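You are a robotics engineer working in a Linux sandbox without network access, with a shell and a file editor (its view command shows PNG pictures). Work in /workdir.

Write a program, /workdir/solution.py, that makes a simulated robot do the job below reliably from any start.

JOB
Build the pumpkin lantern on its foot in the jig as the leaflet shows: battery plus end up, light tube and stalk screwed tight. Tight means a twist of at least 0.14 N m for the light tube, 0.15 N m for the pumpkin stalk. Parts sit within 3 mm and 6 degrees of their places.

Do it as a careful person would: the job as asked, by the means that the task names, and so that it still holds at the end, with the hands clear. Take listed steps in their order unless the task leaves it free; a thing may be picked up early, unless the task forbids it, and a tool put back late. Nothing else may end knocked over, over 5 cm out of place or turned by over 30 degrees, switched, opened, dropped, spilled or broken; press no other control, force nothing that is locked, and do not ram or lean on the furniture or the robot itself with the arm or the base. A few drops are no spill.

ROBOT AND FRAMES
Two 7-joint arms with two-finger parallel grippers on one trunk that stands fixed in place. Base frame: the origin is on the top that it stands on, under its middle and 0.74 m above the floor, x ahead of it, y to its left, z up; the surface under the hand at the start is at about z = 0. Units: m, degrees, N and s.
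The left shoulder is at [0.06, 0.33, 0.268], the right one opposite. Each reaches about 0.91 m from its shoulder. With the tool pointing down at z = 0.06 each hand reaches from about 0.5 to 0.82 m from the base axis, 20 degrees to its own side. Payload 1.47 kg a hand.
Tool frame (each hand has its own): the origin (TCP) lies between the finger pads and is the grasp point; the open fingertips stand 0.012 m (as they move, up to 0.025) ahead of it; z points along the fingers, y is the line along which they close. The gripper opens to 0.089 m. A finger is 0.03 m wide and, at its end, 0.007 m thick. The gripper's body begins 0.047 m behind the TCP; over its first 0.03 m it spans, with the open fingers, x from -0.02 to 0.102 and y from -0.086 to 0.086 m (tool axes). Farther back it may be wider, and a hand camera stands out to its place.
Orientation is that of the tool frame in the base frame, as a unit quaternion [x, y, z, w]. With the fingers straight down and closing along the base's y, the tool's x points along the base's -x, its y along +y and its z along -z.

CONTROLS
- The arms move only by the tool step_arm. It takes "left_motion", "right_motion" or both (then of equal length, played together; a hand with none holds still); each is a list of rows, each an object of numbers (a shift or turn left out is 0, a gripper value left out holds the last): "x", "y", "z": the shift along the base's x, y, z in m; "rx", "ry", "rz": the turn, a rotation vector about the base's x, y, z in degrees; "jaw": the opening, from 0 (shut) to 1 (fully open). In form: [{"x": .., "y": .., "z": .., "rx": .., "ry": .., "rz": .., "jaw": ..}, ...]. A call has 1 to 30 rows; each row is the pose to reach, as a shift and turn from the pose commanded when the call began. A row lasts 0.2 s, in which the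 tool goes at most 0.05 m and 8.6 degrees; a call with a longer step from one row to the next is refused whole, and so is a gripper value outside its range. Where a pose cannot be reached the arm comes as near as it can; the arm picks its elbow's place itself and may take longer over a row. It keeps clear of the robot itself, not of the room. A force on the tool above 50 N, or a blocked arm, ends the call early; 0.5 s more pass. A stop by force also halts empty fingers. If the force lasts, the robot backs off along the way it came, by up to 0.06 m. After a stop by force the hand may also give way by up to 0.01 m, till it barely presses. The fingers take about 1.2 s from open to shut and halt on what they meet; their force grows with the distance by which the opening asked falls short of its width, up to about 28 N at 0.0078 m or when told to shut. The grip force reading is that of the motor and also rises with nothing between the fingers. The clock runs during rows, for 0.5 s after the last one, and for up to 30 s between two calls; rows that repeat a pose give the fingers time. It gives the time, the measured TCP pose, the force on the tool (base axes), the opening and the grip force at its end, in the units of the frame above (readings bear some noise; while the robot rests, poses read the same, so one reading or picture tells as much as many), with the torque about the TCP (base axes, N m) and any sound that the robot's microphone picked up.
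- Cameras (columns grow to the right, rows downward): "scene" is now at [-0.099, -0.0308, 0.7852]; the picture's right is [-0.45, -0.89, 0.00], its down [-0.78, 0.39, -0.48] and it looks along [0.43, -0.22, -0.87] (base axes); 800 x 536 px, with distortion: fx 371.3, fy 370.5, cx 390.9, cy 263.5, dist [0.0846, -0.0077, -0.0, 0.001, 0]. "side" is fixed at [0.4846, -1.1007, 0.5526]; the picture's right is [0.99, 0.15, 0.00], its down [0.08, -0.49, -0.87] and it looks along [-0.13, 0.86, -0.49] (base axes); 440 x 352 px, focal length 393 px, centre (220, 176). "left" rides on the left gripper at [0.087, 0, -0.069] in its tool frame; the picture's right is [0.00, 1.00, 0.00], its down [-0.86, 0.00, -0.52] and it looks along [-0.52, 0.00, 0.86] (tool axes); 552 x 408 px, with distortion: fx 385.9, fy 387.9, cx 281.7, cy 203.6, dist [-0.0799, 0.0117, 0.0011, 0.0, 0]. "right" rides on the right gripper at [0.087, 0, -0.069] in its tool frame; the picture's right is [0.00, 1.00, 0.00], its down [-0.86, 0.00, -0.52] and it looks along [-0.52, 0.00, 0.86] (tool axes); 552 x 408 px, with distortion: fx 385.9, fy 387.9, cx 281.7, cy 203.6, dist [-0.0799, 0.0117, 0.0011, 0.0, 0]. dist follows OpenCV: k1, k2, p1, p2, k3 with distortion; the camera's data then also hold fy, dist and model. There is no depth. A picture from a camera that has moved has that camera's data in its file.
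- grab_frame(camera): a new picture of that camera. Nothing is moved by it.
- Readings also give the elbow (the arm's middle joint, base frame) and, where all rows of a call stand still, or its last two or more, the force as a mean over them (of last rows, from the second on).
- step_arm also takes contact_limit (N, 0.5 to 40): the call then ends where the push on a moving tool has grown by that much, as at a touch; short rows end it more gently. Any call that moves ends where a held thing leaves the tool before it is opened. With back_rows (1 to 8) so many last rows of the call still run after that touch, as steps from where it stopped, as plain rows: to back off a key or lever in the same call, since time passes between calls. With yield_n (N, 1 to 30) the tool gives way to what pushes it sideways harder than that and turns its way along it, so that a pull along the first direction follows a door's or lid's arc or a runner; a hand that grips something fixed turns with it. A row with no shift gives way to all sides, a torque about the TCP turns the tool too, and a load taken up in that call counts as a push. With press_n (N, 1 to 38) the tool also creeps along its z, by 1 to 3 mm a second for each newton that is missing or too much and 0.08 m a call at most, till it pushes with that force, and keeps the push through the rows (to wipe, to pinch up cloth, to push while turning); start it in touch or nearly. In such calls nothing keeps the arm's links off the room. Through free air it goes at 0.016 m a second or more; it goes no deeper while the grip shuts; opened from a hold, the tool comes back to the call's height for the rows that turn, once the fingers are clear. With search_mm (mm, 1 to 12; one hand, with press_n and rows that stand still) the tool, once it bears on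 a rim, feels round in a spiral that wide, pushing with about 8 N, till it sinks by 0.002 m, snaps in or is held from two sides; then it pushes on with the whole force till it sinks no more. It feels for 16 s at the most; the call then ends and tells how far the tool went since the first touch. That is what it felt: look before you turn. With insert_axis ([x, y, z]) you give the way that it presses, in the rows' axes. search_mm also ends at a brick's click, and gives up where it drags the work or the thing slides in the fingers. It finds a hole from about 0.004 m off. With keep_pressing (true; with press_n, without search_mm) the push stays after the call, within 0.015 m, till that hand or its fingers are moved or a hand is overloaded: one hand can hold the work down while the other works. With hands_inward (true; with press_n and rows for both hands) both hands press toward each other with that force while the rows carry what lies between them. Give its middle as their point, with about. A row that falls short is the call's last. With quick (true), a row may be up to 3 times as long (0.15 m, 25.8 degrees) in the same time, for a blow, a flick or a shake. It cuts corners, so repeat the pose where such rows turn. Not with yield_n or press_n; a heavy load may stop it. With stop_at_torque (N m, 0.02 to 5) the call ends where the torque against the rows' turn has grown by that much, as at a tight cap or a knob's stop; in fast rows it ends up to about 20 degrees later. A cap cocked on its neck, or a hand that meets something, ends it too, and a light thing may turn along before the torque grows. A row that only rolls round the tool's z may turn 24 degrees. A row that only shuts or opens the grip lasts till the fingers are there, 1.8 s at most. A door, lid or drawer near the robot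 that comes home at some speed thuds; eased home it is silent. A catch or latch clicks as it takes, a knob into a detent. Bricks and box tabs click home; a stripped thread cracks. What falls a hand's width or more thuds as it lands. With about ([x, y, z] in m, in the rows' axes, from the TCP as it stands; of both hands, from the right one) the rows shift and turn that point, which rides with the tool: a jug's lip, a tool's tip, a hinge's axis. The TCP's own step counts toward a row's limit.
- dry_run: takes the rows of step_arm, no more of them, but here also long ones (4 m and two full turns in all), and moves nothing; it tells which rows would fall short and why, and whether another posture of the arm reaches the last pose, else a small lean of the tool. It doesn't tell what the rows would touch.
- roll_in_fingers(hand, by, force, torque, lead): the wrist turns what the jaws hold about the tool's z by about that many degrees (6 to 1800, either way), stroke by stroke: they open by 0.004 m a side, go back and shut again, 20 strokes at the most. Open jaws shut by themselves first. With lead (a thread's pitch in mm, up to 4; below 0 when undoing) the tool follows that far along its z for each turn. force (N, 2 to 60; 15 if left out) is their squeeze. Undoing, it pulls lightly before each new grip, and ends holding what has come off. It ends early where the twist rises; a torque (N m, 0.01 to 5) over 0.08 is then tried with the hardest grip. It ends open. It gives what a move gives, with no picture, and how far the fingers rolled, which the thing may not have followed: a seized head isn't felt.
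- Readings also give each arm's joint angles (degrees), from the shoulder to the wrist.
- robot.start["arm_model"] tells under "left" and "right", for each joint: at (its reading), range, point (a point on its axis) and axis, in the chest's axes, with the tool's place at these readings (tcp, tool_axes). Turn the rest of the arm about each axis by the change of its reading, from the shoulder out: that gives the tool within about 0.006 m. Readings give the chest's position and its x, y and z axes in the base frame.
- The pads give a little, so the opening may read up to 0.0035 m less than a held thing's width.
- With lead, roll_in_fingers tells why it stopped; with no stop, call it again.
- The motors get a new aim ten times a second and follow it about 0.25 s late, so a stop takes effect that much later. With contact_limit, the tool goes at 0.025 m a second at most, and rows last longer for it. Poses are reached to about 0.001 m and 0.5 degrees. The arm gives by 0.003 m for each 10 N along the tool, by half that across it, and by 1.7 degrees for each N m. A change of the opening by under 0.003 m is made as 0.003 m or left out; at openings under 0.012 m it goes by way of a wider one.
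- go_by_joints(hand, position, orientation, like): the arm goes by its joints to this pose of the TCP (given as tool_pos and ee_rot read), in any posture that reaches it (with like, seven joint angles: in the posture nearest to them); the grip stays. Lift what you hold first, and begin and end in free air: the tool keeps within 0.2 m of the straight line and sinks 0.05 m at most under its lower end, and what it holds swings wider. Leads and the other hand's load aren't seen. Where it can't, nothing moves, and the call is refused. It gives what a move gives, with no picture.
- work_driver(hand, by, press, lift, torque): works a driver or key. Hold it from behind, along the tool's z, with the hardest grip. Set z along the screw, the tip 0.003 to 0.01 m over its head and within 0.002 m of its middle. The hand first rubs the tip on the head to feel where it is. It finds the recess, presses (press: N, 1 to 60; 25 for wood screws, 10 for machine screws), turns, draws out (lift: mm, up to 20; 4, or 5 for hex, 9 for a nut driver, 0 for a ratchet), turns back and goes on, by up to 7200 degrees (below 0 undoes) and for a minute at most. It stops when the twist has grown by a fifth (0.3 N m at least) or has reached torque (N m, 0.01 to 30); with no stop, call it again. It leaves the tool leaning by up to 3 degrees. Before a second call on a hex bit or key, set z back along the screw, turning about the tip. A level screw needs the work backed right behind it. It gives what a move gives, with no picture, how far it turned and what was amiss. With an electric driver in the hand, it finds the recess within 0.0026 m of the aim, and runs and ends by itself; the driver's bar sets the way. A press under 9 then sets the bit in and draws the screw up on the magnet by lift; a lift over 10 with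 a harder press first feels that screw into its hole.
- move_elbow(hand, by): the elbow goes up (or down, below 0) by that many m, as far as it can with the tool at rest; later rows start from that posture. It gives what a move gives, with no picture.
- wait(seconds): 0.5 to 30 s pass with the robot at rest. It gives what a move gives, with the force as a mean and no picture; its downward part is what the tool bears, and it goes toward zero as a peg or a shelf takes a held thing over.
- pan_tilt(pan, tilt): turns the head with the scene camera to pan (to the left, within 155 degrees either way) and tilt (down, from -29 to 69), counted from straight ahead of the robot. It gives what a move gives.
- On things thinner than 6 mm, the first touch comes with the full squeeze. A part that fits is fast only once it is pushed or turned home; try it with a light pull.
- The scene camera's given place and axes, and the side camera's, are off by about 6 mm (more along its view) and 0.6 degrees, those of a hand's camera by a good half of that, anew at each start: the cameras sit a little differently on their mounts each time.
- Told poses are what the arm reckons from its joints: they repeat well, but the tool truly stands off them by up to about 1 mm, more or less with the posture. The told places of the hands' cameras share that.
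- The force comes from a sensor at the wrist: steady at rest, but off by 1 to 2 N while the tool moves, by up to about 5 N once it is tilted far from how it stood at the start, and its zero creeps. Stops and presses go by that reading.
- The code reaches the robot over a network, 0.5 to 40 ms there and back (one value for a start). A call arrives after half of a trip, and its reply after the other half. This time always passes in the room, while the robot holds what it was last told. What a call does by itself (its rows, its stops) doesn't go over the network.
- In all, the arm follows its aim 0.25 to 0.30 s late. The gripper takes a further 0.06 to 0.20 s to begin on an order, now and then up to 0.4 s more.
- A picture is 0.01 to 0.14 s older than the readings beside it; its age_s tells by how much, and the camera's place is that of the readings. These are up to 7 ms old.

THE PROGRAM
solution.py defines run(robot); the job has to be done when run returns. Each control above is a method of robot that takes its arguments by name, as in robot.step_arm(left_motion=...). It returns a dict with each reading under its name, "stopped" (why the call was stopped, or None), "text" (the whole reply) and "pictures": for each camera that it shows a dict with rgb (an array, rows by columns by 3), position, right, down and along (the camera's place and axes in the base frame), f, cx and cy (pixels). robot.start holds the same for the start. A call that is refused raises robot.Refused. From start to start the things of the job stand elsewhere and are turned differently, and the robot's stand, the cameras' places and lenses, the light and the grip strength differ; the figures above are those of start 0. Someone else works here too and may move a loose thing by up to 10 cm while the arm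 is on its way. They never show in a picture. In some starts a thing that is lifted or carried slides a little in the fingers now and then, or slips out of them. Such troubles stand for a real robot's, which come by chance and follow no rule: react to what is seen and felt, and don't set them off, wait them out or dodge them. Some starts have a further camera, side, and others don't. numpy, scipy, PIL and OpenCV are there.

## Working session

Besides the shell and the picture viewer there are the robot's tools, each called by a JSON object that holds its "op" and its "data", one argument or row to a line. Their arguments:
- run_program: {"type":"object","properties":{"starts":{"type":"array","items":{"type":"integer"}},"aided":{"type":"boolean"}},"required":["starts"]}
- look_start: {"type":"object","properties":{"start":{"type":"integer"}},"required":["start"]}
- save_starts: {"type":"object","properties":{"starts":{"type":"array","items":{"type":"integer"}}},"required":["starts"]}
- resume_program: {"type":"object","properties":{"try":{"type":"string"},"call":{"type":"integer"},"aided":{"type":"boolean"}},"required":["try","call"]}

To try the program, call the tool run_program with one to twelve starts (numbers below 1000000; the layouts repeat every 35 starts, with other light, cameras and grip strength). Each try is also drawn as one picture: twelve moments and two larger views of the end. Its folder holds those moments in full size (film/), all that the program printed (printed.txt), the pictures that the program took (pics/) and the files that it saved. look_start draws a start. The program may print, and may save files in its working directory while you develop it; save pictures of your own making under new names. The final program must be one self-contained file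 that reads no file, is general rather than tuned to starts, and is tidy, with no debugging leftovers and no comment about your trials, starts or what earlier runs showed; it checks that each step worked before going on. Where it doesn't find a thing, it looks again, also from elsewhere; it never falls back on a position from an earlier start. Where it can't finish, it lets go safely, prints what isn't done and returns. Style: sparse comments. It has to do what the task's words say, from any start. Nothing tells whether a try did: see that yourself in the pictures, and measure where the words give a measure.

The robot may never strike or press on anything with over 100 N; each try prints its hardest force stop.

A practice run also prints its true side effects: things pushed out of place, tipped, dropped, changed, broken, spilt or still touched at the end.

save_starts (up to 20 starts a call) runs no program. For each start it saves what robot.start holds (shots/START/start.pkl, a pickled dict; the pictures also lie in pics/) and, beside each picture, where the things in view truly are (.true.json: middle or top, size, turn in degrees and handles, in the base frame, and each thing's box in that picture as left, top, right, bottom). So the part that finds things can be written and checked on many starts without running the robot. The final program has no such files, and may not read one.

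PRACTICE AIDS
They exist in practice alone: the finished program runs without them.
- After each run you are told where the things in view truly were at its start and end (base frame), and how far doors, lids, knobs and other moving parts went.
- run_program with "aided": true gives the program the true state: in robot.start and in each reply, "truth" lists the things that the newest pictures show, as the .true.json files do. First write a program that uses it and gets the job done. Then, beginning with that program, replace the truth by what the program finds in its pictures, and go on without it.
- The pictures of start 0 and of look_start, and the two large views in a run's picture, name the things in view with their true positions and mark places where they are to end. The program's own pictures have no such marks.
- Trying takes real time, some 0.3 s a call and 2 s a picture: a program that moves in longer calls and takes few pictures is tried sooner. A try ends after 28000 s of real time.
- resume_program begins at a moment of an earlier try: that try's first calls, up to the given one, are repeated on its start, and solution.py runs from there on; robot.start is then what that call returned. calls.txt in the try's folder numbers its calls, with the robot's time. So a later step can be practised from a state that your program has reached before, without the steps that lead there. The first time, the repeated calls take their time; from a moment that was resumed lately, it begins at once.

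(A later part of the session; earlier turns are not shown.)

```bash
cd /workdir/dev; wc -l *.py; cat build.py; cat a_geom.py b_arm.py
```

```text
   130 a_geom.py
   271 b_arm.py
    16 build.py
   122 c_fit.py
   194 d_see.py
     9 data.py
    27 dbg_tail.py
     9 devkit.py
    32 drive.py
   234 e_parts.py
     9 ed.py
    20 ex.py
   186 f_rig.py
    50 fit_fingers.py
    58 fit_lobe.py
    61 fit_parts.py
    44 fit_rest.py
   226 g_scene.py
   412 h_hands.py
   223 i_job.py
     5 last.py
    11 mont.py
    41 off.py
    26 t_cal.py
    32 t_col.py
    19 t_det.py
    18 t_dim.py
    19 t_fp.py
    13 t_ik.py
    17 t_kin.py
    19 t_lf.py
    19 t_ov.py
    27 t_ov2.py
    13 t_plan.py
    12 t_scene.py
     6 truth.py
    15 v_dist.py
    17 v_log.py
    14 v_miss.py
    10 v_parts.py
    46 world.py
  2732 total
"""build.py [final]: concatenates the parts into ../solution.py"""
import sys,re
final='final' in sys.argv
out=''
for i,f in enumerate('a_geom b_arm c_fit d_see e_parts f_rig g_scene h_hands i_job'.split()):
    s=open(f'/workdir/dev/{f}.py').read()
    out+=s if i==0 else s.split('#<<<\n',1)[1]
if final:
    out=''.join(l for l in out.splitlines(True) if 'DBG' not in l)
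    out=re.sub(r'\n\n\n+(    (def|@))',r'\n\n\1',out)
else:
    out+='\n\n'+open('/workdir/dev/dbg_tail.py').read()
    for a in sys.argv[1:]: out+='\n'+open(a).read()
compile(out,'solution.py','exec')
open('/workdir/solution.py','w').write(out)
print(len(out.splitlines()),'lines')
"""Builds the pumpkin lantern: battery, light tube, six lobes, crown, leaf, stalk."""
import cv2
import numpy as np
from scipy.interpolate import CubicSpline
from scipy.spatial import cKDTree
from scipy.spatial.transform import Rotation

LOG, NOW = [], [0.0]  # DBG
np.set_printoptions(precision=2, suppress=True, linewidth=200)  # DBG
def log(*a): print(f"[{NOW[0]:.0f}]", *a, file=open("log.txt", "a"))  # DBG
HANDS = ("left", "right")
OTHER = {"left": "right", "right": "left"}
EX, EY, EZ = np.eye(3)
FAR = 9.0


# ---------------------------------------------------------------- geometry

def unit(v):
    v = np.asarray(v, float)
    return v / np.maximum(np.linalg.norm(v, axis=-1, keepdims=True), 1e-12)


def turn(axis, degrees):
    return Rotation.from_rotvec(unit(axis) * np.radians(degrees)).as_matrix()


def rotvec(R):
    return Rotation.from_matrix(R).as_rotvec()


def frame(p=(0, 0, 0), R=np.eye(3)):
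    T = np.eye(4)
    T[:3, :3], T[:3, 3] = R, p
    return T


def inv(T):
    return frame(-T[:3, :3].T @ T[:3, 3], T[:3, :3].T)


def apply(T, points):
    return np.asarray(points, float) @ T[:3, :3].T + T[:3, 3]


def shifted(T, by):
    return frame(T[:3, 3] + by, T[:3, :3])


def twist(d):
    return frame(d[:3], Rotation.from_rotvec(d[3:]).as_matrix())


def axes(z, x):
    """The rotation with this z axis and its x axis nearest to x."""
    z = unit(z)
    x = unit(x - z * (z @ x))
    return np.column_stack([x, np.cross(z, x), z])


def heading(degrees):
    return np.array([np.cos(np.radians(degrees)), np.sin(np.radians(degrees)), 0.0])


def bearing(v):
    return np.degrees(np.arctan2(v[1], v[0]))


def angle(a, b):
    return np.degrees(np.arccos(np.clip(unit(a) @ unit(b), -1, 1)))


def wrap(degrees, period=360.0):
    return (degrees + period / 2) % period - period / 2


def gap(A, B):
    """Distance in m and angle in degrees between two poses."""
    return np.linalg.norm(A[:3, 3] - B[:3, 3]), np.degrees(np.linalg.norm(rotvec(A[:3, :3].T @ B[:3, :3])))


def blend(A, B, s):
    part = Rotation.from_rotvec(s * rotvec(B[:3, :3] @ A[:3, :3].T)).as_matrix()
    return frame(A[:3, 3] + s * (B[:3, 3] - A[:3, 3]), part @ A[:3, :3])


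class Picture:
    """A camera picture with its pose. Depth is the distance to the known things that may hide a part."""

    def __init__(self, data):
        self.rgb = np.ascontiguousarray(data["rgb"])
        self.hand = self.tool = self.tone = None
        along = np.asarray(data["along"], float)
        self.told = frame(data["position"], axes(along, np.asarray(data["right"], float)))
        self.pose = self.told
        self.focal = np.array([data["f"], data.get("fy", data["f"])])
        self.centre = np.array([data["cx"], data["cy"]])
        self.dist = np.array(data.get("dist", np.zeros(5)), float)
        self.size = np.array(self.rgb.shape[1::-1])
        self.depth = np.full(self.rgb.shape[:2], FAR, np.float32)
        self.cache = {}

    @property
    def hidden(self):
        return (self.depth < FAR).astype(np.uint8)

    def lens(self, local):
        xy = local[..., :2] / np.maximum(local[..., 2:], 1e-3)
        k1, k2, p1, p2, k3 = self.dist
        x, y = xy[..., 0], xy[..., 1]
        r2 = np.minimum(x * x + y * y, 3.0)
        radial = 1 + r2 * (k1 + r2 * (k2 + r2 * k3))
        bent = np.stack([x * radial + 2 * p1 * x * y + p2 * (r2 + 2 * x * x),
                         y * radial + p1 * (r2 + 2 * y * y) + 2 * p2 * x * y], -1)
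        return bent * self.focal + self.centre - 0.5

    def project(self, points):
        return self.lens(apply(inv(self.pose), points))

    def rays(self, pixels):
        K = np.array([[self.focal[0], 0, self.centre[0] - 0.5], [0, self.focal[1], self.centre[1] - 0.5], [0, 0, 1]])
        xy = cv2.undistortPoints(np.asarray(pixels, float).reshape(-1, 1, 2), K, self.dist)[:, 0]
        return unit(np.column_stack([xy, np.ones(len(xy))]) @ self.pose[:3, :3].T)

    def on_plane(self, pixels, z):
        d = self.rays(pixels)
        return self.pose[:3, 3] + d * ((z - self.pose[2, 3]) / np.minimum(d[:, 2:], -1e-3))

    def inside(self, pixels, margin=0):
        return np.all((pixels >= margin) & (pixels <= self.size - 1 - margin), axis=-1)
from a_geom import *
#<<<


# ---------------------------------------------------------------- arm model

# Spheres round the links: link, centre from the shoulder with the arm straight up, radius.
LINK_SPHERES = np.array([
    [0, 0, 0, -0.245, 0.066], [0, 0, 0, -0.18, 0.056], [0, 0, 0, -0.12, 0.056],
    [1, 0, 0, -0.06, 0.058], [1, 0, 0.005, 0, 0.066],
    [2, 0, 0.075, 0, 0.066], [2, 0, 0.07, 0.06, 0.06], [2, 0, 0.035, 0.12, 0.06], [2, 0, 0, 0.18, 0.054],
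    [3, 0.015, 0, 0.235, 0.054], [3, 0.0525, 0, 0.293, 0.06],
    [4, 0.0525, -0.07, 0.293, 0.058], [4, 0.01, -0.06, 0.33, 0.056], [4, -0.025, -0.035, 0.37, 0.056],
    [4, -0.025, 0, 0.39, 0.052], [4, -0.025, 0, 0.44, 0.048],
    [5, -0.025, 0, 0.49, 0.048], [5, -0.025, -0.025, 0.54, 0.048], [5, -0.025, -0.045, 0.59, 0.044],
    [5, -0.025, -0.045, 0.6355, 0.046],
    [6, -0.025, 0.01, 0.6355, 0.048], [6, -0.065, 0, 0.645, 0.046], [6, -0.101, 0, 0.62, 0.048],
    [6, -0.101, 0, 0.675, 0.046]])
OPEN = 0.089


def finger_reach(width):
    """How far the fingertips stand ahead of the TCP at this opening."""
    return np.sqrt(0.055 ** 2 - (width / 2 - 0.009) ** 2) - 0.030


def hand_boxes(width):
    """Lower and upper corners of boxes round the gripper in the tool frame; the fingertips come first."""
    tip, half = finger_reach(width), width / 2
    side = [([-0.015, half, tip - 0.03], [0.015, half + 0.0075, tip]),
            ([-0.017, half - 0.002, tip - 0.068], [0.017, half + 0.021, tip - 0.03]),
            ([-0.012, 0.02, -0.095], [0.012, 0.054 + 0.74 * half, tip - 0.062])]
    boxes = []
    for lo, hi in side:
        boxes += [(lo, hi), ([lo[0], -hi[1], lo[2]], [hi[0], -lo[1], hi[2]])]
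    boxes += [([-0.027, -0.052, -0.10], [0.027, 0.052, -0.047]), ([-0.038, -0.052, -0.19], [0.038, 0.052, -0.10]),
              ([-0.058, -0.018, -0.123], [-0.03, 0.018, -0.083]), ([0.068, -0.016, -0.102], [0.104, 0.016, -0.066]),
              ([0.03, -0.01, -0.13], [0.075, 0.01, -0.09])]
    return np.array(boxes)


class Arm:
    """Forward and inverse kinematics, for many joint vectors (radians) at once."""

    def __init__(self, model, chest):
        points, spin = np.array(model["point"]) + chest, unit(model["axis"])
        T, self.points, self.spin = np.eye(4), [], []
        for p, a, at in zip(points, spin, model["at"]):
            self.points.append(apply(T, p))
            self.spin.append(T[:3, :3] @ a)
            R = turn(a, -at)
            T = T @ frame(p - R @ p, R)
        self.points, self.spin = np.array(self.points), np.array(self.spin)
        self.rest = T @ frame(np.array(model["tcp"]) + chest, np.array(model["tool_axes"]).T)
        self.shoulder = self.points[0]
        self.low, self.high = np.radians(np.array(model["range"]) + [4, -4]).T
        self.cross = np.array([np.cross(np.eye(3), a) for a in self.spin])
        self.link = LINK_SPHERES[:, 0].astype(int)
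        self.centres = LINK_SPHERES[:, 1:4] * [1, -np.sign(self.shoulder[1]), 1] + self.shoulder
        self.radii = LINK_SPHERES[:, 4]

    def links(self, q):
        s, c = np.sin(q)[..., None, None], np.cos(q)[..., None, None]
        R = np.eye(3) + s * self.cross + (1 - c) * (self.cross @ self.cross)
        step = np.zeros(q.shape + (4, 4))
        step[..., :3, :3], step[..., 3, 3] = R, 1
        step[..., :3, 3] = self.points - (R @ self.points[..., None])[..., 0]
        out = np.empty((len(q), 8, 4, 4))
        out[:, 0] = np.eye(4)
        for i in range(7):
            out[:, i + 1] = out[:, i] @ step[:, i]
        return out

    def tool(self, q):
        return self.links(np.atleast_2d(q))[:, 7] @ self.rest

    def spheres(self, links):
        T = links[:, self.link]
        return (T[..., :3, :3] @ self.centres[..., None])[..., 0] + T[..., :3, 3]

    def jacobian(self, links):
        T = links[:, 7] @ self.rest
        R = links[:, :7, :3, :3]
        spin = (R @ self.spin[..., None])[..., 0]
        points = (R @ self.points[..., None])[..., 0] + links[:, :7, :3, 3]
        J = np.concatenate([np.cross(spin, T[:, None, :3, 3] - points), 0.3 * spin], 2)
        return T, J.transpose(0, 2, 1)

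    def solve(self, goals, q, swivel=None, rounds=12):
        """Joints that reach the goals from q, and which of them do; swivel draws the third joint to a value."""
        q = np.array(q, float)
        for k in range(rounds + 1):
            T, J = self.jacobian(self.links(q))
            spin = Rotation.from_matrix(goals[:, :3, :3] @ T[:, :3, :3].transpose(0, 2, 1)).as_rotvec()
            error = np.hstack([goals[:, :3, 3] - T[:, :3, 3], 0.3 * spin])
            size = np.linalg.norm(error, axis=1)
            if k == rounds:
                return q, size < 5e-4
            drift = np.zeros_like(q)
            if swivel is not None and k < rounds - 4:
                drift = 0.5 * (np.maximum(self.low + 0.3 - q, 0) - np.maximum(q - self.high + 0.3, 0))
                drift[:, 2] += 0.5 * np.clip(swivel - q[:, 2], -0.6, 0.6)
            error *= np.minimum(1, 0.2 / np.maximum(size, 1e-9))[:, None]
            damped = J @ J.transpose(0, 2, 1) + np.eye(6) * (1e-5 + 0.01 * np.minimum(size, 0.2))[:, None, None]
            step = J.transpose(0, 2, 1) @ np.linalg.solve(damped, error[..., None] - J @ drift[..., None])
            q += step[..., 0] + drift
            if swivel is not None:
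                q[:, 4::2] = wrap(q[:, 4::2], 2 * np.pi)
            free = q[:, 6].copy()
            q = np.clip(q, self.low, self.high)
            if swivel is not None and k < rounds - 4:
                q[:, 6] = free

    def postures(self, goals):
        """Several postures for each goal: the joints, and the index of the goal that each reaches."""
        goals = np.asarray(goals)
        seeds = np.radians([[0, 0], [0, 100], [0, -100], [45, 0], [-45, 0], [90, 0], [-90, 0]])
        index = np.repeat(np.arange(len(goals)), len(seeds))
        swivel, roll = np.tile(seeds, (len(goals), 1)).T
        goals = goals[index]
        wrist = goals[:, :3, 3] - 0.25 * goals[:, :3, 2] - self.shoulder
        q = np.tile(np.radians([0.0, 5, 0, 100, 0, 70, 0]), (len(goals), 1))
        q[:, 0] = np.arctan2(wrist[:, 1], wrist[:, 0]) * self.spin[0, 2] - 0.8 * swivel
        q[:, 2], q[:, 4] = swivel, roll
        left = self.tool(q)[:, :3, :3].transpose(0, 2, 1) @ goals[:, :3, :3]
        q[:, 6] = np.arctan2(left[:, 1, 0] - left[:, 0, 1], left[:, 0, 0] + left[:, 1, 1]) * self.spin[6, 2]
        q, good = self.solve(goals, q, swivel, 22)
        return q[good], index[good]

    def strain(self, q):
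        """Low for upright postures far from joint limits and singularities."""
        ease = np.linalg.svd(self.jacobian(self.links(q))[1], compute_uv=False)[:, -1]
        limit = np.maximum(0.35 - np.minimum(q - self.low, self.high - q), 0) / 0.35
        return (0.35 * q[:, 2] ** 2 + 0.1 * q[:, 4] ** 2 + 1.5 * (limit ** 2).sum(1)
                + 4 * (np.maximum(0.09 - ease, 0) / 0.09) ** 2 + np.maximum(-q[:, 1] - 0.9, 0))


def box_points(lo, hi, step):
    """Points on the faces of a box."""
    ticks = [np.linspace(a, b, int(np.ceil((b - a) / step)) + 1) for a, b in zip(lo, hi)]
    grid = np.stack(np.meshgrid(*ticks), -1).reshape(-1, 3)
    return grid[np.any(np.isclose(grid, lo) | np.isclose(grid, hi), axis=1)]


def box_corners(boxes):
    pick = np.array([[i, j, k] for i in (0, 1) for j in (0, 1) for k in (0, 1)])
    return boxes[:, pick, np.arange(3)]


def box_distance(points, boxes):
    out = np.full(len(points), np.inf)
    for lo, hi in boxes:
        d = np.maximum(lo - points, points - hi)
        out = np.minimum(out, np.sqrt((np.maximum(d, 0) ** 2).sum(1)) + np.minimum(d.max(1), 0))
    return out


def hand_points(width, step=0.012):
    return np.vstack([box_points(lo, hi, step) for lo, hi in hand_boxes(width)])


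def mast_points():
    rings = [[r * np.cos(a), r * np.sin(a), z] for a in np.linspace(0, 2 * np.pi, 30)
             for r, z in ((0.054, 0.005), (0.054, 0.02), (0.054, 0.035), (0.04, 0.055), (0.035, 0.075))]
    pole = box_points([-0.02, -0.02, 0.11], [0.02, 0.02, 0.72], 0.02)
    pole[:, 0] -= (pole[:, 2] - 0.11) * 0.246
    return np.vstack([rings, box_points([-0.112, -0.028, 0.088], [0.077, 0.028, 0.115], 0.01), pole,
                      box_points([-0.21, -0.07, 0.72], [-0.04, 0.07, 0.9], 0.03)])


class Space:
    """What one arm has to keep clear of. Slack is the room left beyond the margins, in m."""

    def __init__(self, arm, points, balls, walls, width, load=None, margin=0.02, floor=0.08):
        self.arm, self.points, self.balls, self.walls = arm, points, balls, walls
        self.tree = cKDTree(points)
        self.boxes, self.load, self.margin, self.floor = hand_boxes(width), load, margin, floor
        self.corners = box_corners(self.boxes).reshape(-1, 3)
        if load is not None:
            self.corners = np.vstack([self.corners, load])

    def near_hand(self, tools, points, radii):
        """Distance from the gripper to the nearest of these spheres, up to about 0.03 m."""
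        middle = tools[:, :3, 3] - 0.075 * tools[:, :3, 2]
        square = (points ** 2).sum(1) - 2 * middle @ points.T + (middle ** 2).sum(1)[:, None]
        i, j = np.nonzero(square < (0.16 + radii) ** 2)
        local = np.einsum("nk,nkj->nj", points[j] - tools[i, :3, 3], tools[i, :3, :3])
        near = np.all(abs(local - [0.023, 0, -0.082]) < [0.111, 0.117, 0.138] + radii[j, None], axis=1)
        out = np.full(len(tools), 0.03)
        np.minimum.at(out, i[near], box_distance(local[near], self.boxes) - radii[j[near]])
        return out

    def hand_slack(self, tools):
        tools = np.asarray(tools)
        corners = self.corners @ tools[:, :3, :3].transpose(0, 2, 1) + tools[:, None, :3, 3]
        slack = [self.near_hand(tools, self.points, np.zeros(len(self.points))) - self.margin,
                 self.near_hand(tools, self.balls[:, :3], self.balls[:, 3]) - 0.015,
                 corners[..., 2].min(1) - self.floor]
        slack += [(corners @ normal).min(1) - offset for normal, offset in self.walls]
        if self.load is not None:
            load = corners[:, -len(self.load):]
            slack.append(self.tree.query(load, distance_upper_bound=0.05)[0].min(1) - self.margin)
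            slack.append((np.linalg.norm(load[:, :, None] - self.balls[:, :3], axis=3) - self.balls[:, 3]).min((1, 2)) - 0.01)
        return np.min(slack, axis=0)

    def slack(self, q):
        arm = self.arm
        links = arm.links(np.atleast_2d(q))
        tools, centres = links[:, 7] @ arm.rest, arm.spheres(links)
        moving, radii = centres[:, arm.link >= 2], arm.radii[arm.link >= 2]
        slack = [self.hand_slack(tools), (moving[..., 2] - radii).min(1) - 0.04,
                 (self.tree.query(moving, distance_upper_bound=0.12)[0] - radii).min(1) - 0.018,
                 (np.linalg.norm(moving[:, :, None] - self.balls[:, :3], axis=3)
                  - radii[:, None] - self.balls[:, 3]).min((1, 2)) - 0.02]
        slack += [(moving @ normal - radii).min(1) - offset for normal, offset in self.walls]
        low, high = arm.link <= 2, arm.link >= 5
        slack.append((np.linalg.norm(centres[:, high, None] - centres[:, None, low], axis=3)
                      - arm.radii[high, None] - arm.radii[low]).min((1, 2)) - 0.008)
        own = arm.link <= 4
        local = (centres[:, own] - tools[:, None, :3, 3]) @ tools[:, :3, :3]
        reach = box_distance(local.reshape(-1, 3), self.boxes).reshape(len(tools), -1)
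        if self.load is not None:
            reach = np.minimum(reach, np.linalg.norm(local[:, :, None] - self.load, axis=3).min(2))
        slack.append((reach - arm.radii[own]).min(1) - 0.012)
        return np.min(slack, axis=0)

    def route(self, start, goal, rng, plain=True):
        """Joint waypoints from start to goal, or None. Plain ways, straight or over the top, are tried first."""
        ends = self.slack(np.array([start, goal]))

        def free_part(a, b):
            q = np.linspace(a, b, int(np.abs(b - a).max() / 0.035) + 2)
            near = [np.abs(q - end).max(1) < 0.35 for end in (start, goal)]
            allowed = np.minimum(near[0] * min(ends[0], 0), near[1] * min(ends[1], 0)) - 0.003
            bad = np.flatnonzero(self.slack(q) < allowed)
            return (True, b) if not len(bad) else (False, q[max(bad[0] - 2, 0)])

        def shortened(path):
            out, i = [], 0
            while i < len(path) - 1:
                i = next((j for j in range(len(path) - 1, i, -1) if free_part(path[i], path[j])[0]), None)
                if i is None:
                    return None
                out.append(path[i])
            return out

        for lift in (0, 0.06, 0.12, 0.2) if plain else ():
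            q = np.linspace(start, goal, 3)
            tools = self.arm.tool(q)
            tools[:, 2, 3] = np.maximum(tools[:, 2, 3], tools[::2, 2, 3].min()) + lift
            path = shortened([start, *self.arm.solve(tools, q)[0], goal])
            if path:
                return path
        trees = [[[start]], [[goal]]]
        for k in range(300):
            this, that = trees[k % 2], trees[1 - k % 2]
            aim = start + rng.uniform(-0.1, 1.1) * (goal - start) + rng.normal(size=7) * (0.3 + k / 300)
            aim[1] -= 0.25
            aim = np.clip(aim, self.arm.low, self.arm.high)
            way = min(this, key=lambda w: np.linalg.norm(w[-1] - aim))
            node = free_part(way[-1], aim)[1]
            if np.abs(node - way[-1]).max() < 0.05:
                continue
            this.append(way + [node])
            back = min(that, key=lambda w: np.linalg.norm(w[-1] - node))
            joined, last = free_part(back[-1], node)
            that.append(back + [last])
            if joined:
                path = (this[-1] + back[::-1])[::1 - 2 * (k % 2)]
                return shortened(path) or path[1:]
        return None
```

```bash
cd /workdir/dev; cat c_fit.py d_see.py
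```

```text
from b_arm import *
#<<<


# ---------------------------------------------------------------- fitting models to pictures

class Shape:
    """A solid made of lofts; each loft is a stack of convex rings (stations, points, 3)."""

    def __init__(self, lofts):
        self.vertices = np.vstack([loft.reshape(-1, 3) for loft in lofts])
        self.slices, faces, first = [], [], 0
        for loft in lofts:
            n, m = loft.shape[:2]
            index = first + np.arange(n * m).reshape(n, m)
            self.slices += [index[i:i + 2].ravel() for i in range(n - 1)]
            after = np.roll(index, -1, 1)
            faces += list(np.stack([index[:-1], after[:-1], after[1:], index[1:]], -1).reshape(-1, 4))
            faces += [index[0, ::-1], index[-1]]
            first += n * m
        self.normals = unit([np.cross(self.vertices[f], self.vertices[np.roll(f, -1)]).sum(0) for f in faces])
        sides = {}
        for k, f in enumerate(faces):
            for a, b in zip(f, np.roll(f, -1)):
                sides.setdefault((min(a, b), max(a, b)), []).append(k)
        self.edges, self.sides = np.array(list(sides)), np.array(list(sides.values()))
        self.faces = faces

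    def surface(self, step):
        """Points about a step apart on the surface, with their normals."""
        points, normals = [], []
        for face, normal in zip(self.faces, self.normals):
            corners = self.vertices[face]
            n = int(np.ptp(corners, axis=0).max() / step) + 1
            u, v = (g.reshape(-1, 1, 1) for g in np.meshgrid(*[(np.arange(n) + 0.5) / n] * 2))
            rim = corners + u * (np.roll(corners, -1, 0) - corners)
            points.append((rim + v ** 2 * (corners.mean(0) - rim)).reshape(-1, 3))
            normals.append(np.tile(normal, (len(points[-1]), 1)))
        points, normals = np.vstack(points), np.vstack(normals)
        keep = spread(points, step)
        return points[keep], normals[keep]

    def mask(self, pic, T, scale=1):
        local = apply(inv(pic.pose) @ T, self.vertices)
        out = np.zeros(pic.size[::-1] * scale, np.uint8)
        if local[:, 2].min() > 0.01:
            px = np.round(((pic.lens(local) + 0.5) * scale - 0.5) * 16).astype(np.int32)
            for s in self.slices:
                cv2.fillConvexPoly(out, cv2.convexHull(px[s]), 1, shift=4)
        return out

    def outline(self, pic, T, step=0.002):
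        """Points on the outer contour in the shape's frame, and their outward normals in the picture."""
        eye = apply(inv(T), pic.pose[:3, 3])
        a, b = self.vertices[self.edges].transpose(1, 0, 2)
        facing = np.einsum("esk,ek->es", self.normals[self.sides], eye - (a + b) / 2) > 0
        rim = np.flatnonzero(facing[:, 0] != facing[:, 1])
        count = np.maximum(1, np.round(np.linalg.norm(b - a, axis=1)[rim] / step)).astype(int)
        share = ((np.arange(count.sum()) - np.repeat(count.cumsum() - count, count) + 0.5) / np.repeat(count, count))[:, None]
        rim = np.repeat(rim, count)
        points = a[rim] + share * (b - a)[rim]
        px, normal = edge_normals(pic, T, points, (b - a)[rim])
        mask = self.mask(pic, T, 2)
        ahead, behind = (sample(mask, (px + s * 1.2 * normal) * 2 + 0.5) > 0 for s in (1, -1))
        normal[ahead] *= -1
        keep = (ahead != behind) & pic.inside(px, 4)
        return points[keep], normal[keep]


def spread(points, step):
    """Indices of points that lie at least a step apart, the outermost first."""
    tree, free, keep = cKDTree(points), np.ones(len(points), bool), []
    for i in np.argsort(-np.linalg.norm(points - points.mean(0), axis=1)):
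        if free[i]:
            keep.append(i)
            free[tree.query_ball_point(points[i], step)] = False
    return keep


def edge_normals(pic, T, points, along):
    px = pic.project(apply(T, points))
    tangent = unit(pic.project(apply(T, points + 1e-4 * unit(along))) - px)
    return px, tangent[:, ::-1] * [1, -1]


def sample(image, px):
    px = np.asarray(px, np.float32)
    flat = px.reshape(len(px), -1, 2)
    out = cv2.remap(image, flat[..., 0], flat[..., 1], cv2.INTER_LINEAR, borderMode=cv2.BORDER_REPLICATE)
    return out.reshape(px.shape[:-1] + image.shape[2:])


def find_edges(image, px, normal, reach):
    """Offsets along the normals to the strongest edge, and its strength.

    In a plain image only a falling edge counts; in a colour image any change does."""
    t = np.arange(-reach - 1, reach + 1.01, 0.5)
    side = normal[:, None, ::-1] * [1, -1]
    line = px[:, None] + t[:, None] * normal[:, None]
    profile = sum(sample(image, line + s * side) for s in (-0.7, 0, 0.7)) / 3
    change = profile[:, :-2] - profile[:, 2:]
    change = np.linalg.norm(change, axis=2) if change.ndim == 3 else change
    t = t[1:-1]
    peak = (change[:, 1:-1] >= change[:, :-2]) & (change[:, 1:-1] >= change[:, 2:])
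    best = np.argmax(peak * change[:, 1:-1] * (1 - 0.5 * (t[1:-1] / reach) ** 2), 1) + 1
    row = np.arange(len(px))
    left, mid, right = (change[row, best + k] for k in (-1, 0, 1))
    fine = np.clip(0.5 * (left - right) / np.minimum(left - 2 * mid + right, -1e-6), -0.5, 0.5)
    return t[best] + 0.5 * fine, mid * peak[row, best - 1]


def solve(residuals, sigma, offset, scale, rounds=4):
    """Robust Gauss-Newton on pixel residuals, with a prior that pulls offset + x to zero."""
    x, sigma = np.zeros(len(sigma)), np.asarray(sigma, float)
    r = residuals(x)
    J = np.column_stack([(residuals(d) - r) / 1e-5 for d in np.eye(len(x)) * 1e-5])
    for _ in range(rounds):
        e = r + J @ x
        w = 1 / (1 + (e / scale) ** 2) ** 2 / scale ** 2 / 4
        H = J.T @ (J * w[:, None]) + np.diag(sigma ** -2)
        x = x - np.linalg.solve(H, J.T @ (w * e) + (offset + x) / sigma ** 2)
    return x, r + J @ x, H
from c_fit import *
#<<<


# ---------------------------------------------------------------- colours

def pixel_grid(pic, step):
    return np.stack(np.meshgrid(*[np.arange(step // 2, n, step) for n in pic.size]), -1).reshape(-1, 2)


def table_tone(pic):
    """The colour of the bare top in this picture, or None if too little of it shows."""
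    grid = pixel_grid(pic, 8)
    c = cv2.blur(pic.rgb, (5, 5))[grid[:, 1], grid[:, 0]] + 1.0
    x, y, _ = pic.on_plane(grid, 0).T
    grey = ((x > 0) & (x < 0.8) & (abs(y) < 0.6) & (c.min(1) > 0.72 * c.max(1)) & (c[:, 1] > 50) & (c.max(1) < 215)
            & (pic.hidden[grid[:, 1], grid[:, 0]] == 0))
    return np.median(c[grey] / c[grey, 1:2], 0) * np.median(c[grey, 1]) if grey.sum() > 150 else None


def closed(mask, size):
    return cv2.morphologyEx(mask.astype(np.uint8), cv2.MORPH_CLOSE, cv2.getStructuringElement(cv2.MORPH_ELLIPSE, (size, size)))


def colour(pic, name):
    """The mask of one colour class, after balancing white on the top."""
    if "hsv" not in pic.cache:
        smooth = (cv2.GaussianBlur(pic.rgb.astype(np.float32), (0, 0), 0.8) + 1) / pic.tone.astype(np.float32)
        pic.cache["hsv"] = cv2.split(cv2.cvtColor(smooth, cv2.COLOR_RGB2HSV))
    if name not in pic.cache:
        h, s, v = pic.cache["hsv"]
        rules = {
            "orange": lambda: (h > 6) & (h < 29) & ((s > 0.64) & (v > 0.5) | (s > 0.45) & (v > 1.25)),
            "brown": lambda: (h > 12) & (h < 30.5) & (s > np.where(v < 0.45, 0.19, 0.3)) & (s < 0.68) & (v < 1.15),
            "wood": lambda: (h > 30.5) & (h < 44) & (s > 0.27) & (s < 0.62) & (v > 0.75),
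            "lime": lambda: (h > 68) & (h < 99) & (s > 0.38),
            "green": lambda: (h > 99) & (h < 140) & (s > 0.22),
            "cream": lambda: (s < 0.25) & (v > 1.36) | (v > 0.48) & (s > 0.065) & (s < 0.33) & (h > 22) & (h < 65),
            "blue": lambda: closed((h > 205) & (h < 255) & (s > 0.2) & (v > 0.22), 9),
            "gold": lambda: closed((h > 26) & (h < 52) & (s > 0.3), 7),
            "black": lambda: (s < 0.3) & (v < 0.68)}
        pic.cache[name] = rules[name]().astype(np.float32)
    return pic.cache[name]


def light(pic):
    """The picture in linear light, where a blurred edge stays in its place."""
    if "light" not in pic.cache:
        pic.cache["light"] = (((pic.rgb + 1.0) / pic.tone) ** 2.2).astype(np.float32)
    return pic.cache["light"]


def hull_mask(pic, points):
    local = apply(inv(pic.pose), points)
    ahead = local[:, 2] > 0.35 * np.linalg.norm(local, axis=1)
    mask = np.zeros(pic.size[::-1], np.uint8)
    if ahead.sum() > 2:
        cv2.fillConvexPoly(mask, cv2.convexHull(np.round(pic.lens(local[ahead])).astype(np.int32)), 1)
    return mask


def grown(mask, size):
    return cv2.dilate(mask, np.ones((size, size), np.uint8))


def block(pic, points, mask=None):
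    """Enters the hull of these points, or a mask of them, in the picture's depth."""
    where = grown(hull_mask(pic, points) if mask is None else mask, 7) > 0
    pic.depth[where] = np.minimum(pic.depth[where], np.linalg.norm(points - pic.pose[:3, 3], axis=1).min())


def block_boxes(pic, T, boxes):
    eye = apply(inv(T), pic.pose[:3, 3])
    for lo, hi in boxes:
        y, x = np.nonzero(hull_mask(pic, apply(T, box_points(lo, hi, 0.015)))[::2, ::2])
        if len(x):
            rays = pic.rays(np.column_stack([2 * x, 2 * y])) @ T[:3, :3] + 1e-9
            depth = np.full(pic.depth.shape, FAR, np.float32)
            depth[2 * y, 2 * x] = np.minimum((lo - eye) / rays, (hi - eye) / rays).max(1)
            pic.depth = np.minimum(pic.depth, cv2.erode(depth, np.ones((5, 5), np.uint8)))


# ---------------------------------------------------------------- leaflet and foot

BOARD = np.array([[-0.21, -0.096, 0.002], [0.21, -0.096, 0.002], [0.21, 0.056, 0.264], [-0.21, 0.056, 0.264]])
FOOT_TOP, NECK_TOP, FOOT_FLAT, SLOT_RADIUS = 0.018, 0.032, 0.046, 0.031


def flat(x, y, yaw, z=0.0):
    return frame((x, y, z), turn(EZ, yaw))


def along_edges(corners, n):
    """Points along a closed polygon, and the direction of the edge at each."""
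    step = np.roll(corners, -1, 0) - corners
    share = (np.arange(n)[:, None, None] + 0.5) / n
    return (corners + share * step).reshape(-1, 3), np.tile(unit(step), (n, 1))


def leaflet_points():
    share = np.linspace(0, 1, 24)[:, None, None]
    front = np.linspace(BOARD[0], BOARD[1], 32) + share * (BOARD[3] - BOARD[0])
    back = np.linspace(BOARD[3], BOARD[2], 16) + share[::2] * [0, 0.04, -0.264]
    return np.vstack([front.reshape(-1, 3), back.reshape(-1, 3), box_points([-0.21, -0.096, 0], [0.21, 0.096, 0], 0.02)])


def find_leaflet(pic, near=None):
    """The pose of the leaflet, whose rim is brighter than what lies round it, and that contrast."""
    bright = np.log(cv2.GaussianBlur((pic.rgb / pic.tone).min(2).astype(np.float32), (0, 0), 1.2) + 0.05)
    bright[pic.hidden > 0] = np.nan
    bright = cv2.copyMakeBorder(bright[1:-1, 1:-1], 1, 1, 1, 1, cv2.BORDER_CONSTANT, value=np.nan)
    rim, along = along_edges(BOARD, 12)
    inward = np.cross(unit(np.cross(BOARD[1] - BOARD[0], BOARD[3] - BOARD[0])), along)
    best, span = (np.array([0.55, 0, -90.0]), [0.36, 0.52, 66]) if near is None else (near, [0.12, 0.12, 18])
    for step, spin in ((0.02, 6), (0.006, 2), (0.002, 0.5)):
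        xy = np.stack(np.meshgrid(*[c + np.arange(-s, s + 1e-6, step) for c, s in zip(best[:2], span)], [0]), -1)
        xy, found = xy.reshape(-1, 1, 3), []
        for yaw in best[2] + np.arange(-span[2], span[2] + 1e-6, spin):
            a, b = (sample(bright, pic.project(xy + (rim + s * (0.7 * step + 0.003) * inward) @ turn(EZ, yaw).T))
                    for s in (1, -1))
            score = np.nansum(np.clip(a - np.maximum(b, 0.05), -0.1, 0.25), 1) / len(rim)
            found.append((score.max(), *xy[score.argmax(), 0, :2], yaw))
        contrast, *best = max(found)
        span = [1.5 * step, 1.5 * step, 1.5 * spin]
    return np.array(best), contrast


def top_view(pic, image, centre, reach, step, z):
    ticks = np.arange(-reach, reach + step / 2, step)
    points = np.stack(np.meshgrid(centre[0] + ticks, centre[1] + ticks, [z]), -1)[:, :, 0]
    px = pic.project(points)
    return sample(image * (pic.hidden == 0), px) * pic.inside(px), points


def find_foot(pic, centre, reach):
    """A first pose of the foot, a dark disc within six wooden blocks, and how well it matches."""
    step = 0.002
    dark, points = top_view(pic, colour(pic, "black"), centre, reach + 0.07, step, 0.016)
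    wood = top_view(pic, colour(pic, "wood"), centre, reach + 0.07, step, 0.016)[0]
    x, y = np.meshgrid(*[np.arange(-35, 36) * step] * 2)
    disc = (np.hypot(x, y) < 0.044).astype(np.float32)
    dark = cv2.filter2D(dark, -1, disc / disc.sum())
    found = []
    for yaw in np.arange(0, 60, 3.0):
        a = np.radians(wrap(np.degrees(np.arctan2(y, x)) - yaw, 60))
        blocks = ((abs(np.hypot(x, y) * np.cos(a) - 0.054) < 0.007) & (abs(np.hypot(x, y) * np.sin(a)) < 0.015))
        score = dark * cv2.filter2D(wood, -1, (blocks / blocks.sum()).astype(np.float32))
        found.append((score.max(), *points.reshape(-1, 3)[score.argmax(), :2], yaw))
    score, *best = max(found)
    return flat(*best), score


def foot_edges(pic, T):
    """Points on the foot's rim and slots, with normals that point from light to dark."""
    corners = np.array([heading(30 + 60 * k) for k in range(6)]) * FOOT_FLAT / np.cos(np.pi / 6) + FOOT_TOP * EZ
    points, along = along_edges(corners, 14)
    inward = np.cross(EZ, along)
    sheer = (inward * unit(apply(inv(T), pic.pose[:3, 3]) - points)).sum(1) > -0.01
    parts = [(points[sheer], along[sheer])]
    slot = np.array([[1, -1, 0], [1, 1, 0], [-1, 1, 0], [-1, -1, 0]]) * [0.0043, 0.0063, 0] + [SLOT_RADIUS, 0, FOOT_TOP]
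    parts += [along_edges(slot @ turn(EZ, 60 * k).T, 3) for k in range(6)]
    points, along = (np.vstack(p) for p in zip(*parts))
    px, normal = edge_normals(pic, T, points, along)
    normal *= np.sign(((pic.project(apply(T, points + 1e-3 * np.cross(EZ, along))) - px) * normal).sum(1))[:, None]
    keep = pic.inside(px, 6) & (sample(pic.hidden, px) == 0)
    return points[keep], px[keep], normal[keep]


def fit_foot(pics, T, mount=None, reaches=(6, 4, 2.5, 1.5, 1.5)):
    """Refines the foot's pose and, if given, the correction of the camera's mount. Also gives the share that fits."""
    drift = np.zeros(6)
    sigma = np.r_[0.02, 0.02, 2e-4, 1e-3, 1e-3, 0.1, np.repeat([0.004, 0.006], 3) * (1e-5 if mount is None else 1)]
    for reach in reaches:
        seen = []
        for pic in pics:
            points, px, normal = foot_edges(pic, T)
            if len(points):
                offset, strength = find_edges(light(pic)[..., 1] ** 0.7, px, normal, reach)
                seen.append((pic, *[v[strength > 0.012] for v in (points, normal, px + offset[:, None] * normal)]))
        if sum(len(s[1]) for s in seen) < 20:
            return T, mount, 0.0

        def residuals(x):
            return np.concatenate([((pic.lens(apply(inv(pic.pose @ twist(x[6:])) @ T @ twist(x[:6]), points)) - at)
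                                    * normal).sum(1) for pic, points, normal, at in seen])

        lean = rotvec(turn(EZ, -bearing(T[:3, 0])) @ T[:3, :3])
        x, left, _ = solve(residuals, sigma, np.r_[0, 0, T[2, 3], lean[:2], 0, drift], max(0.35, reach / 3))
        T = T @ twist(x[:6])
        if mount is not None:
            mount, drift = mount @ twist(x[6:]), drift + x[6:]
            for pic in pics:
                pic.pose = pic.told @ mount
    return T, mount, np.mean(abs(left) < 0.8)
```

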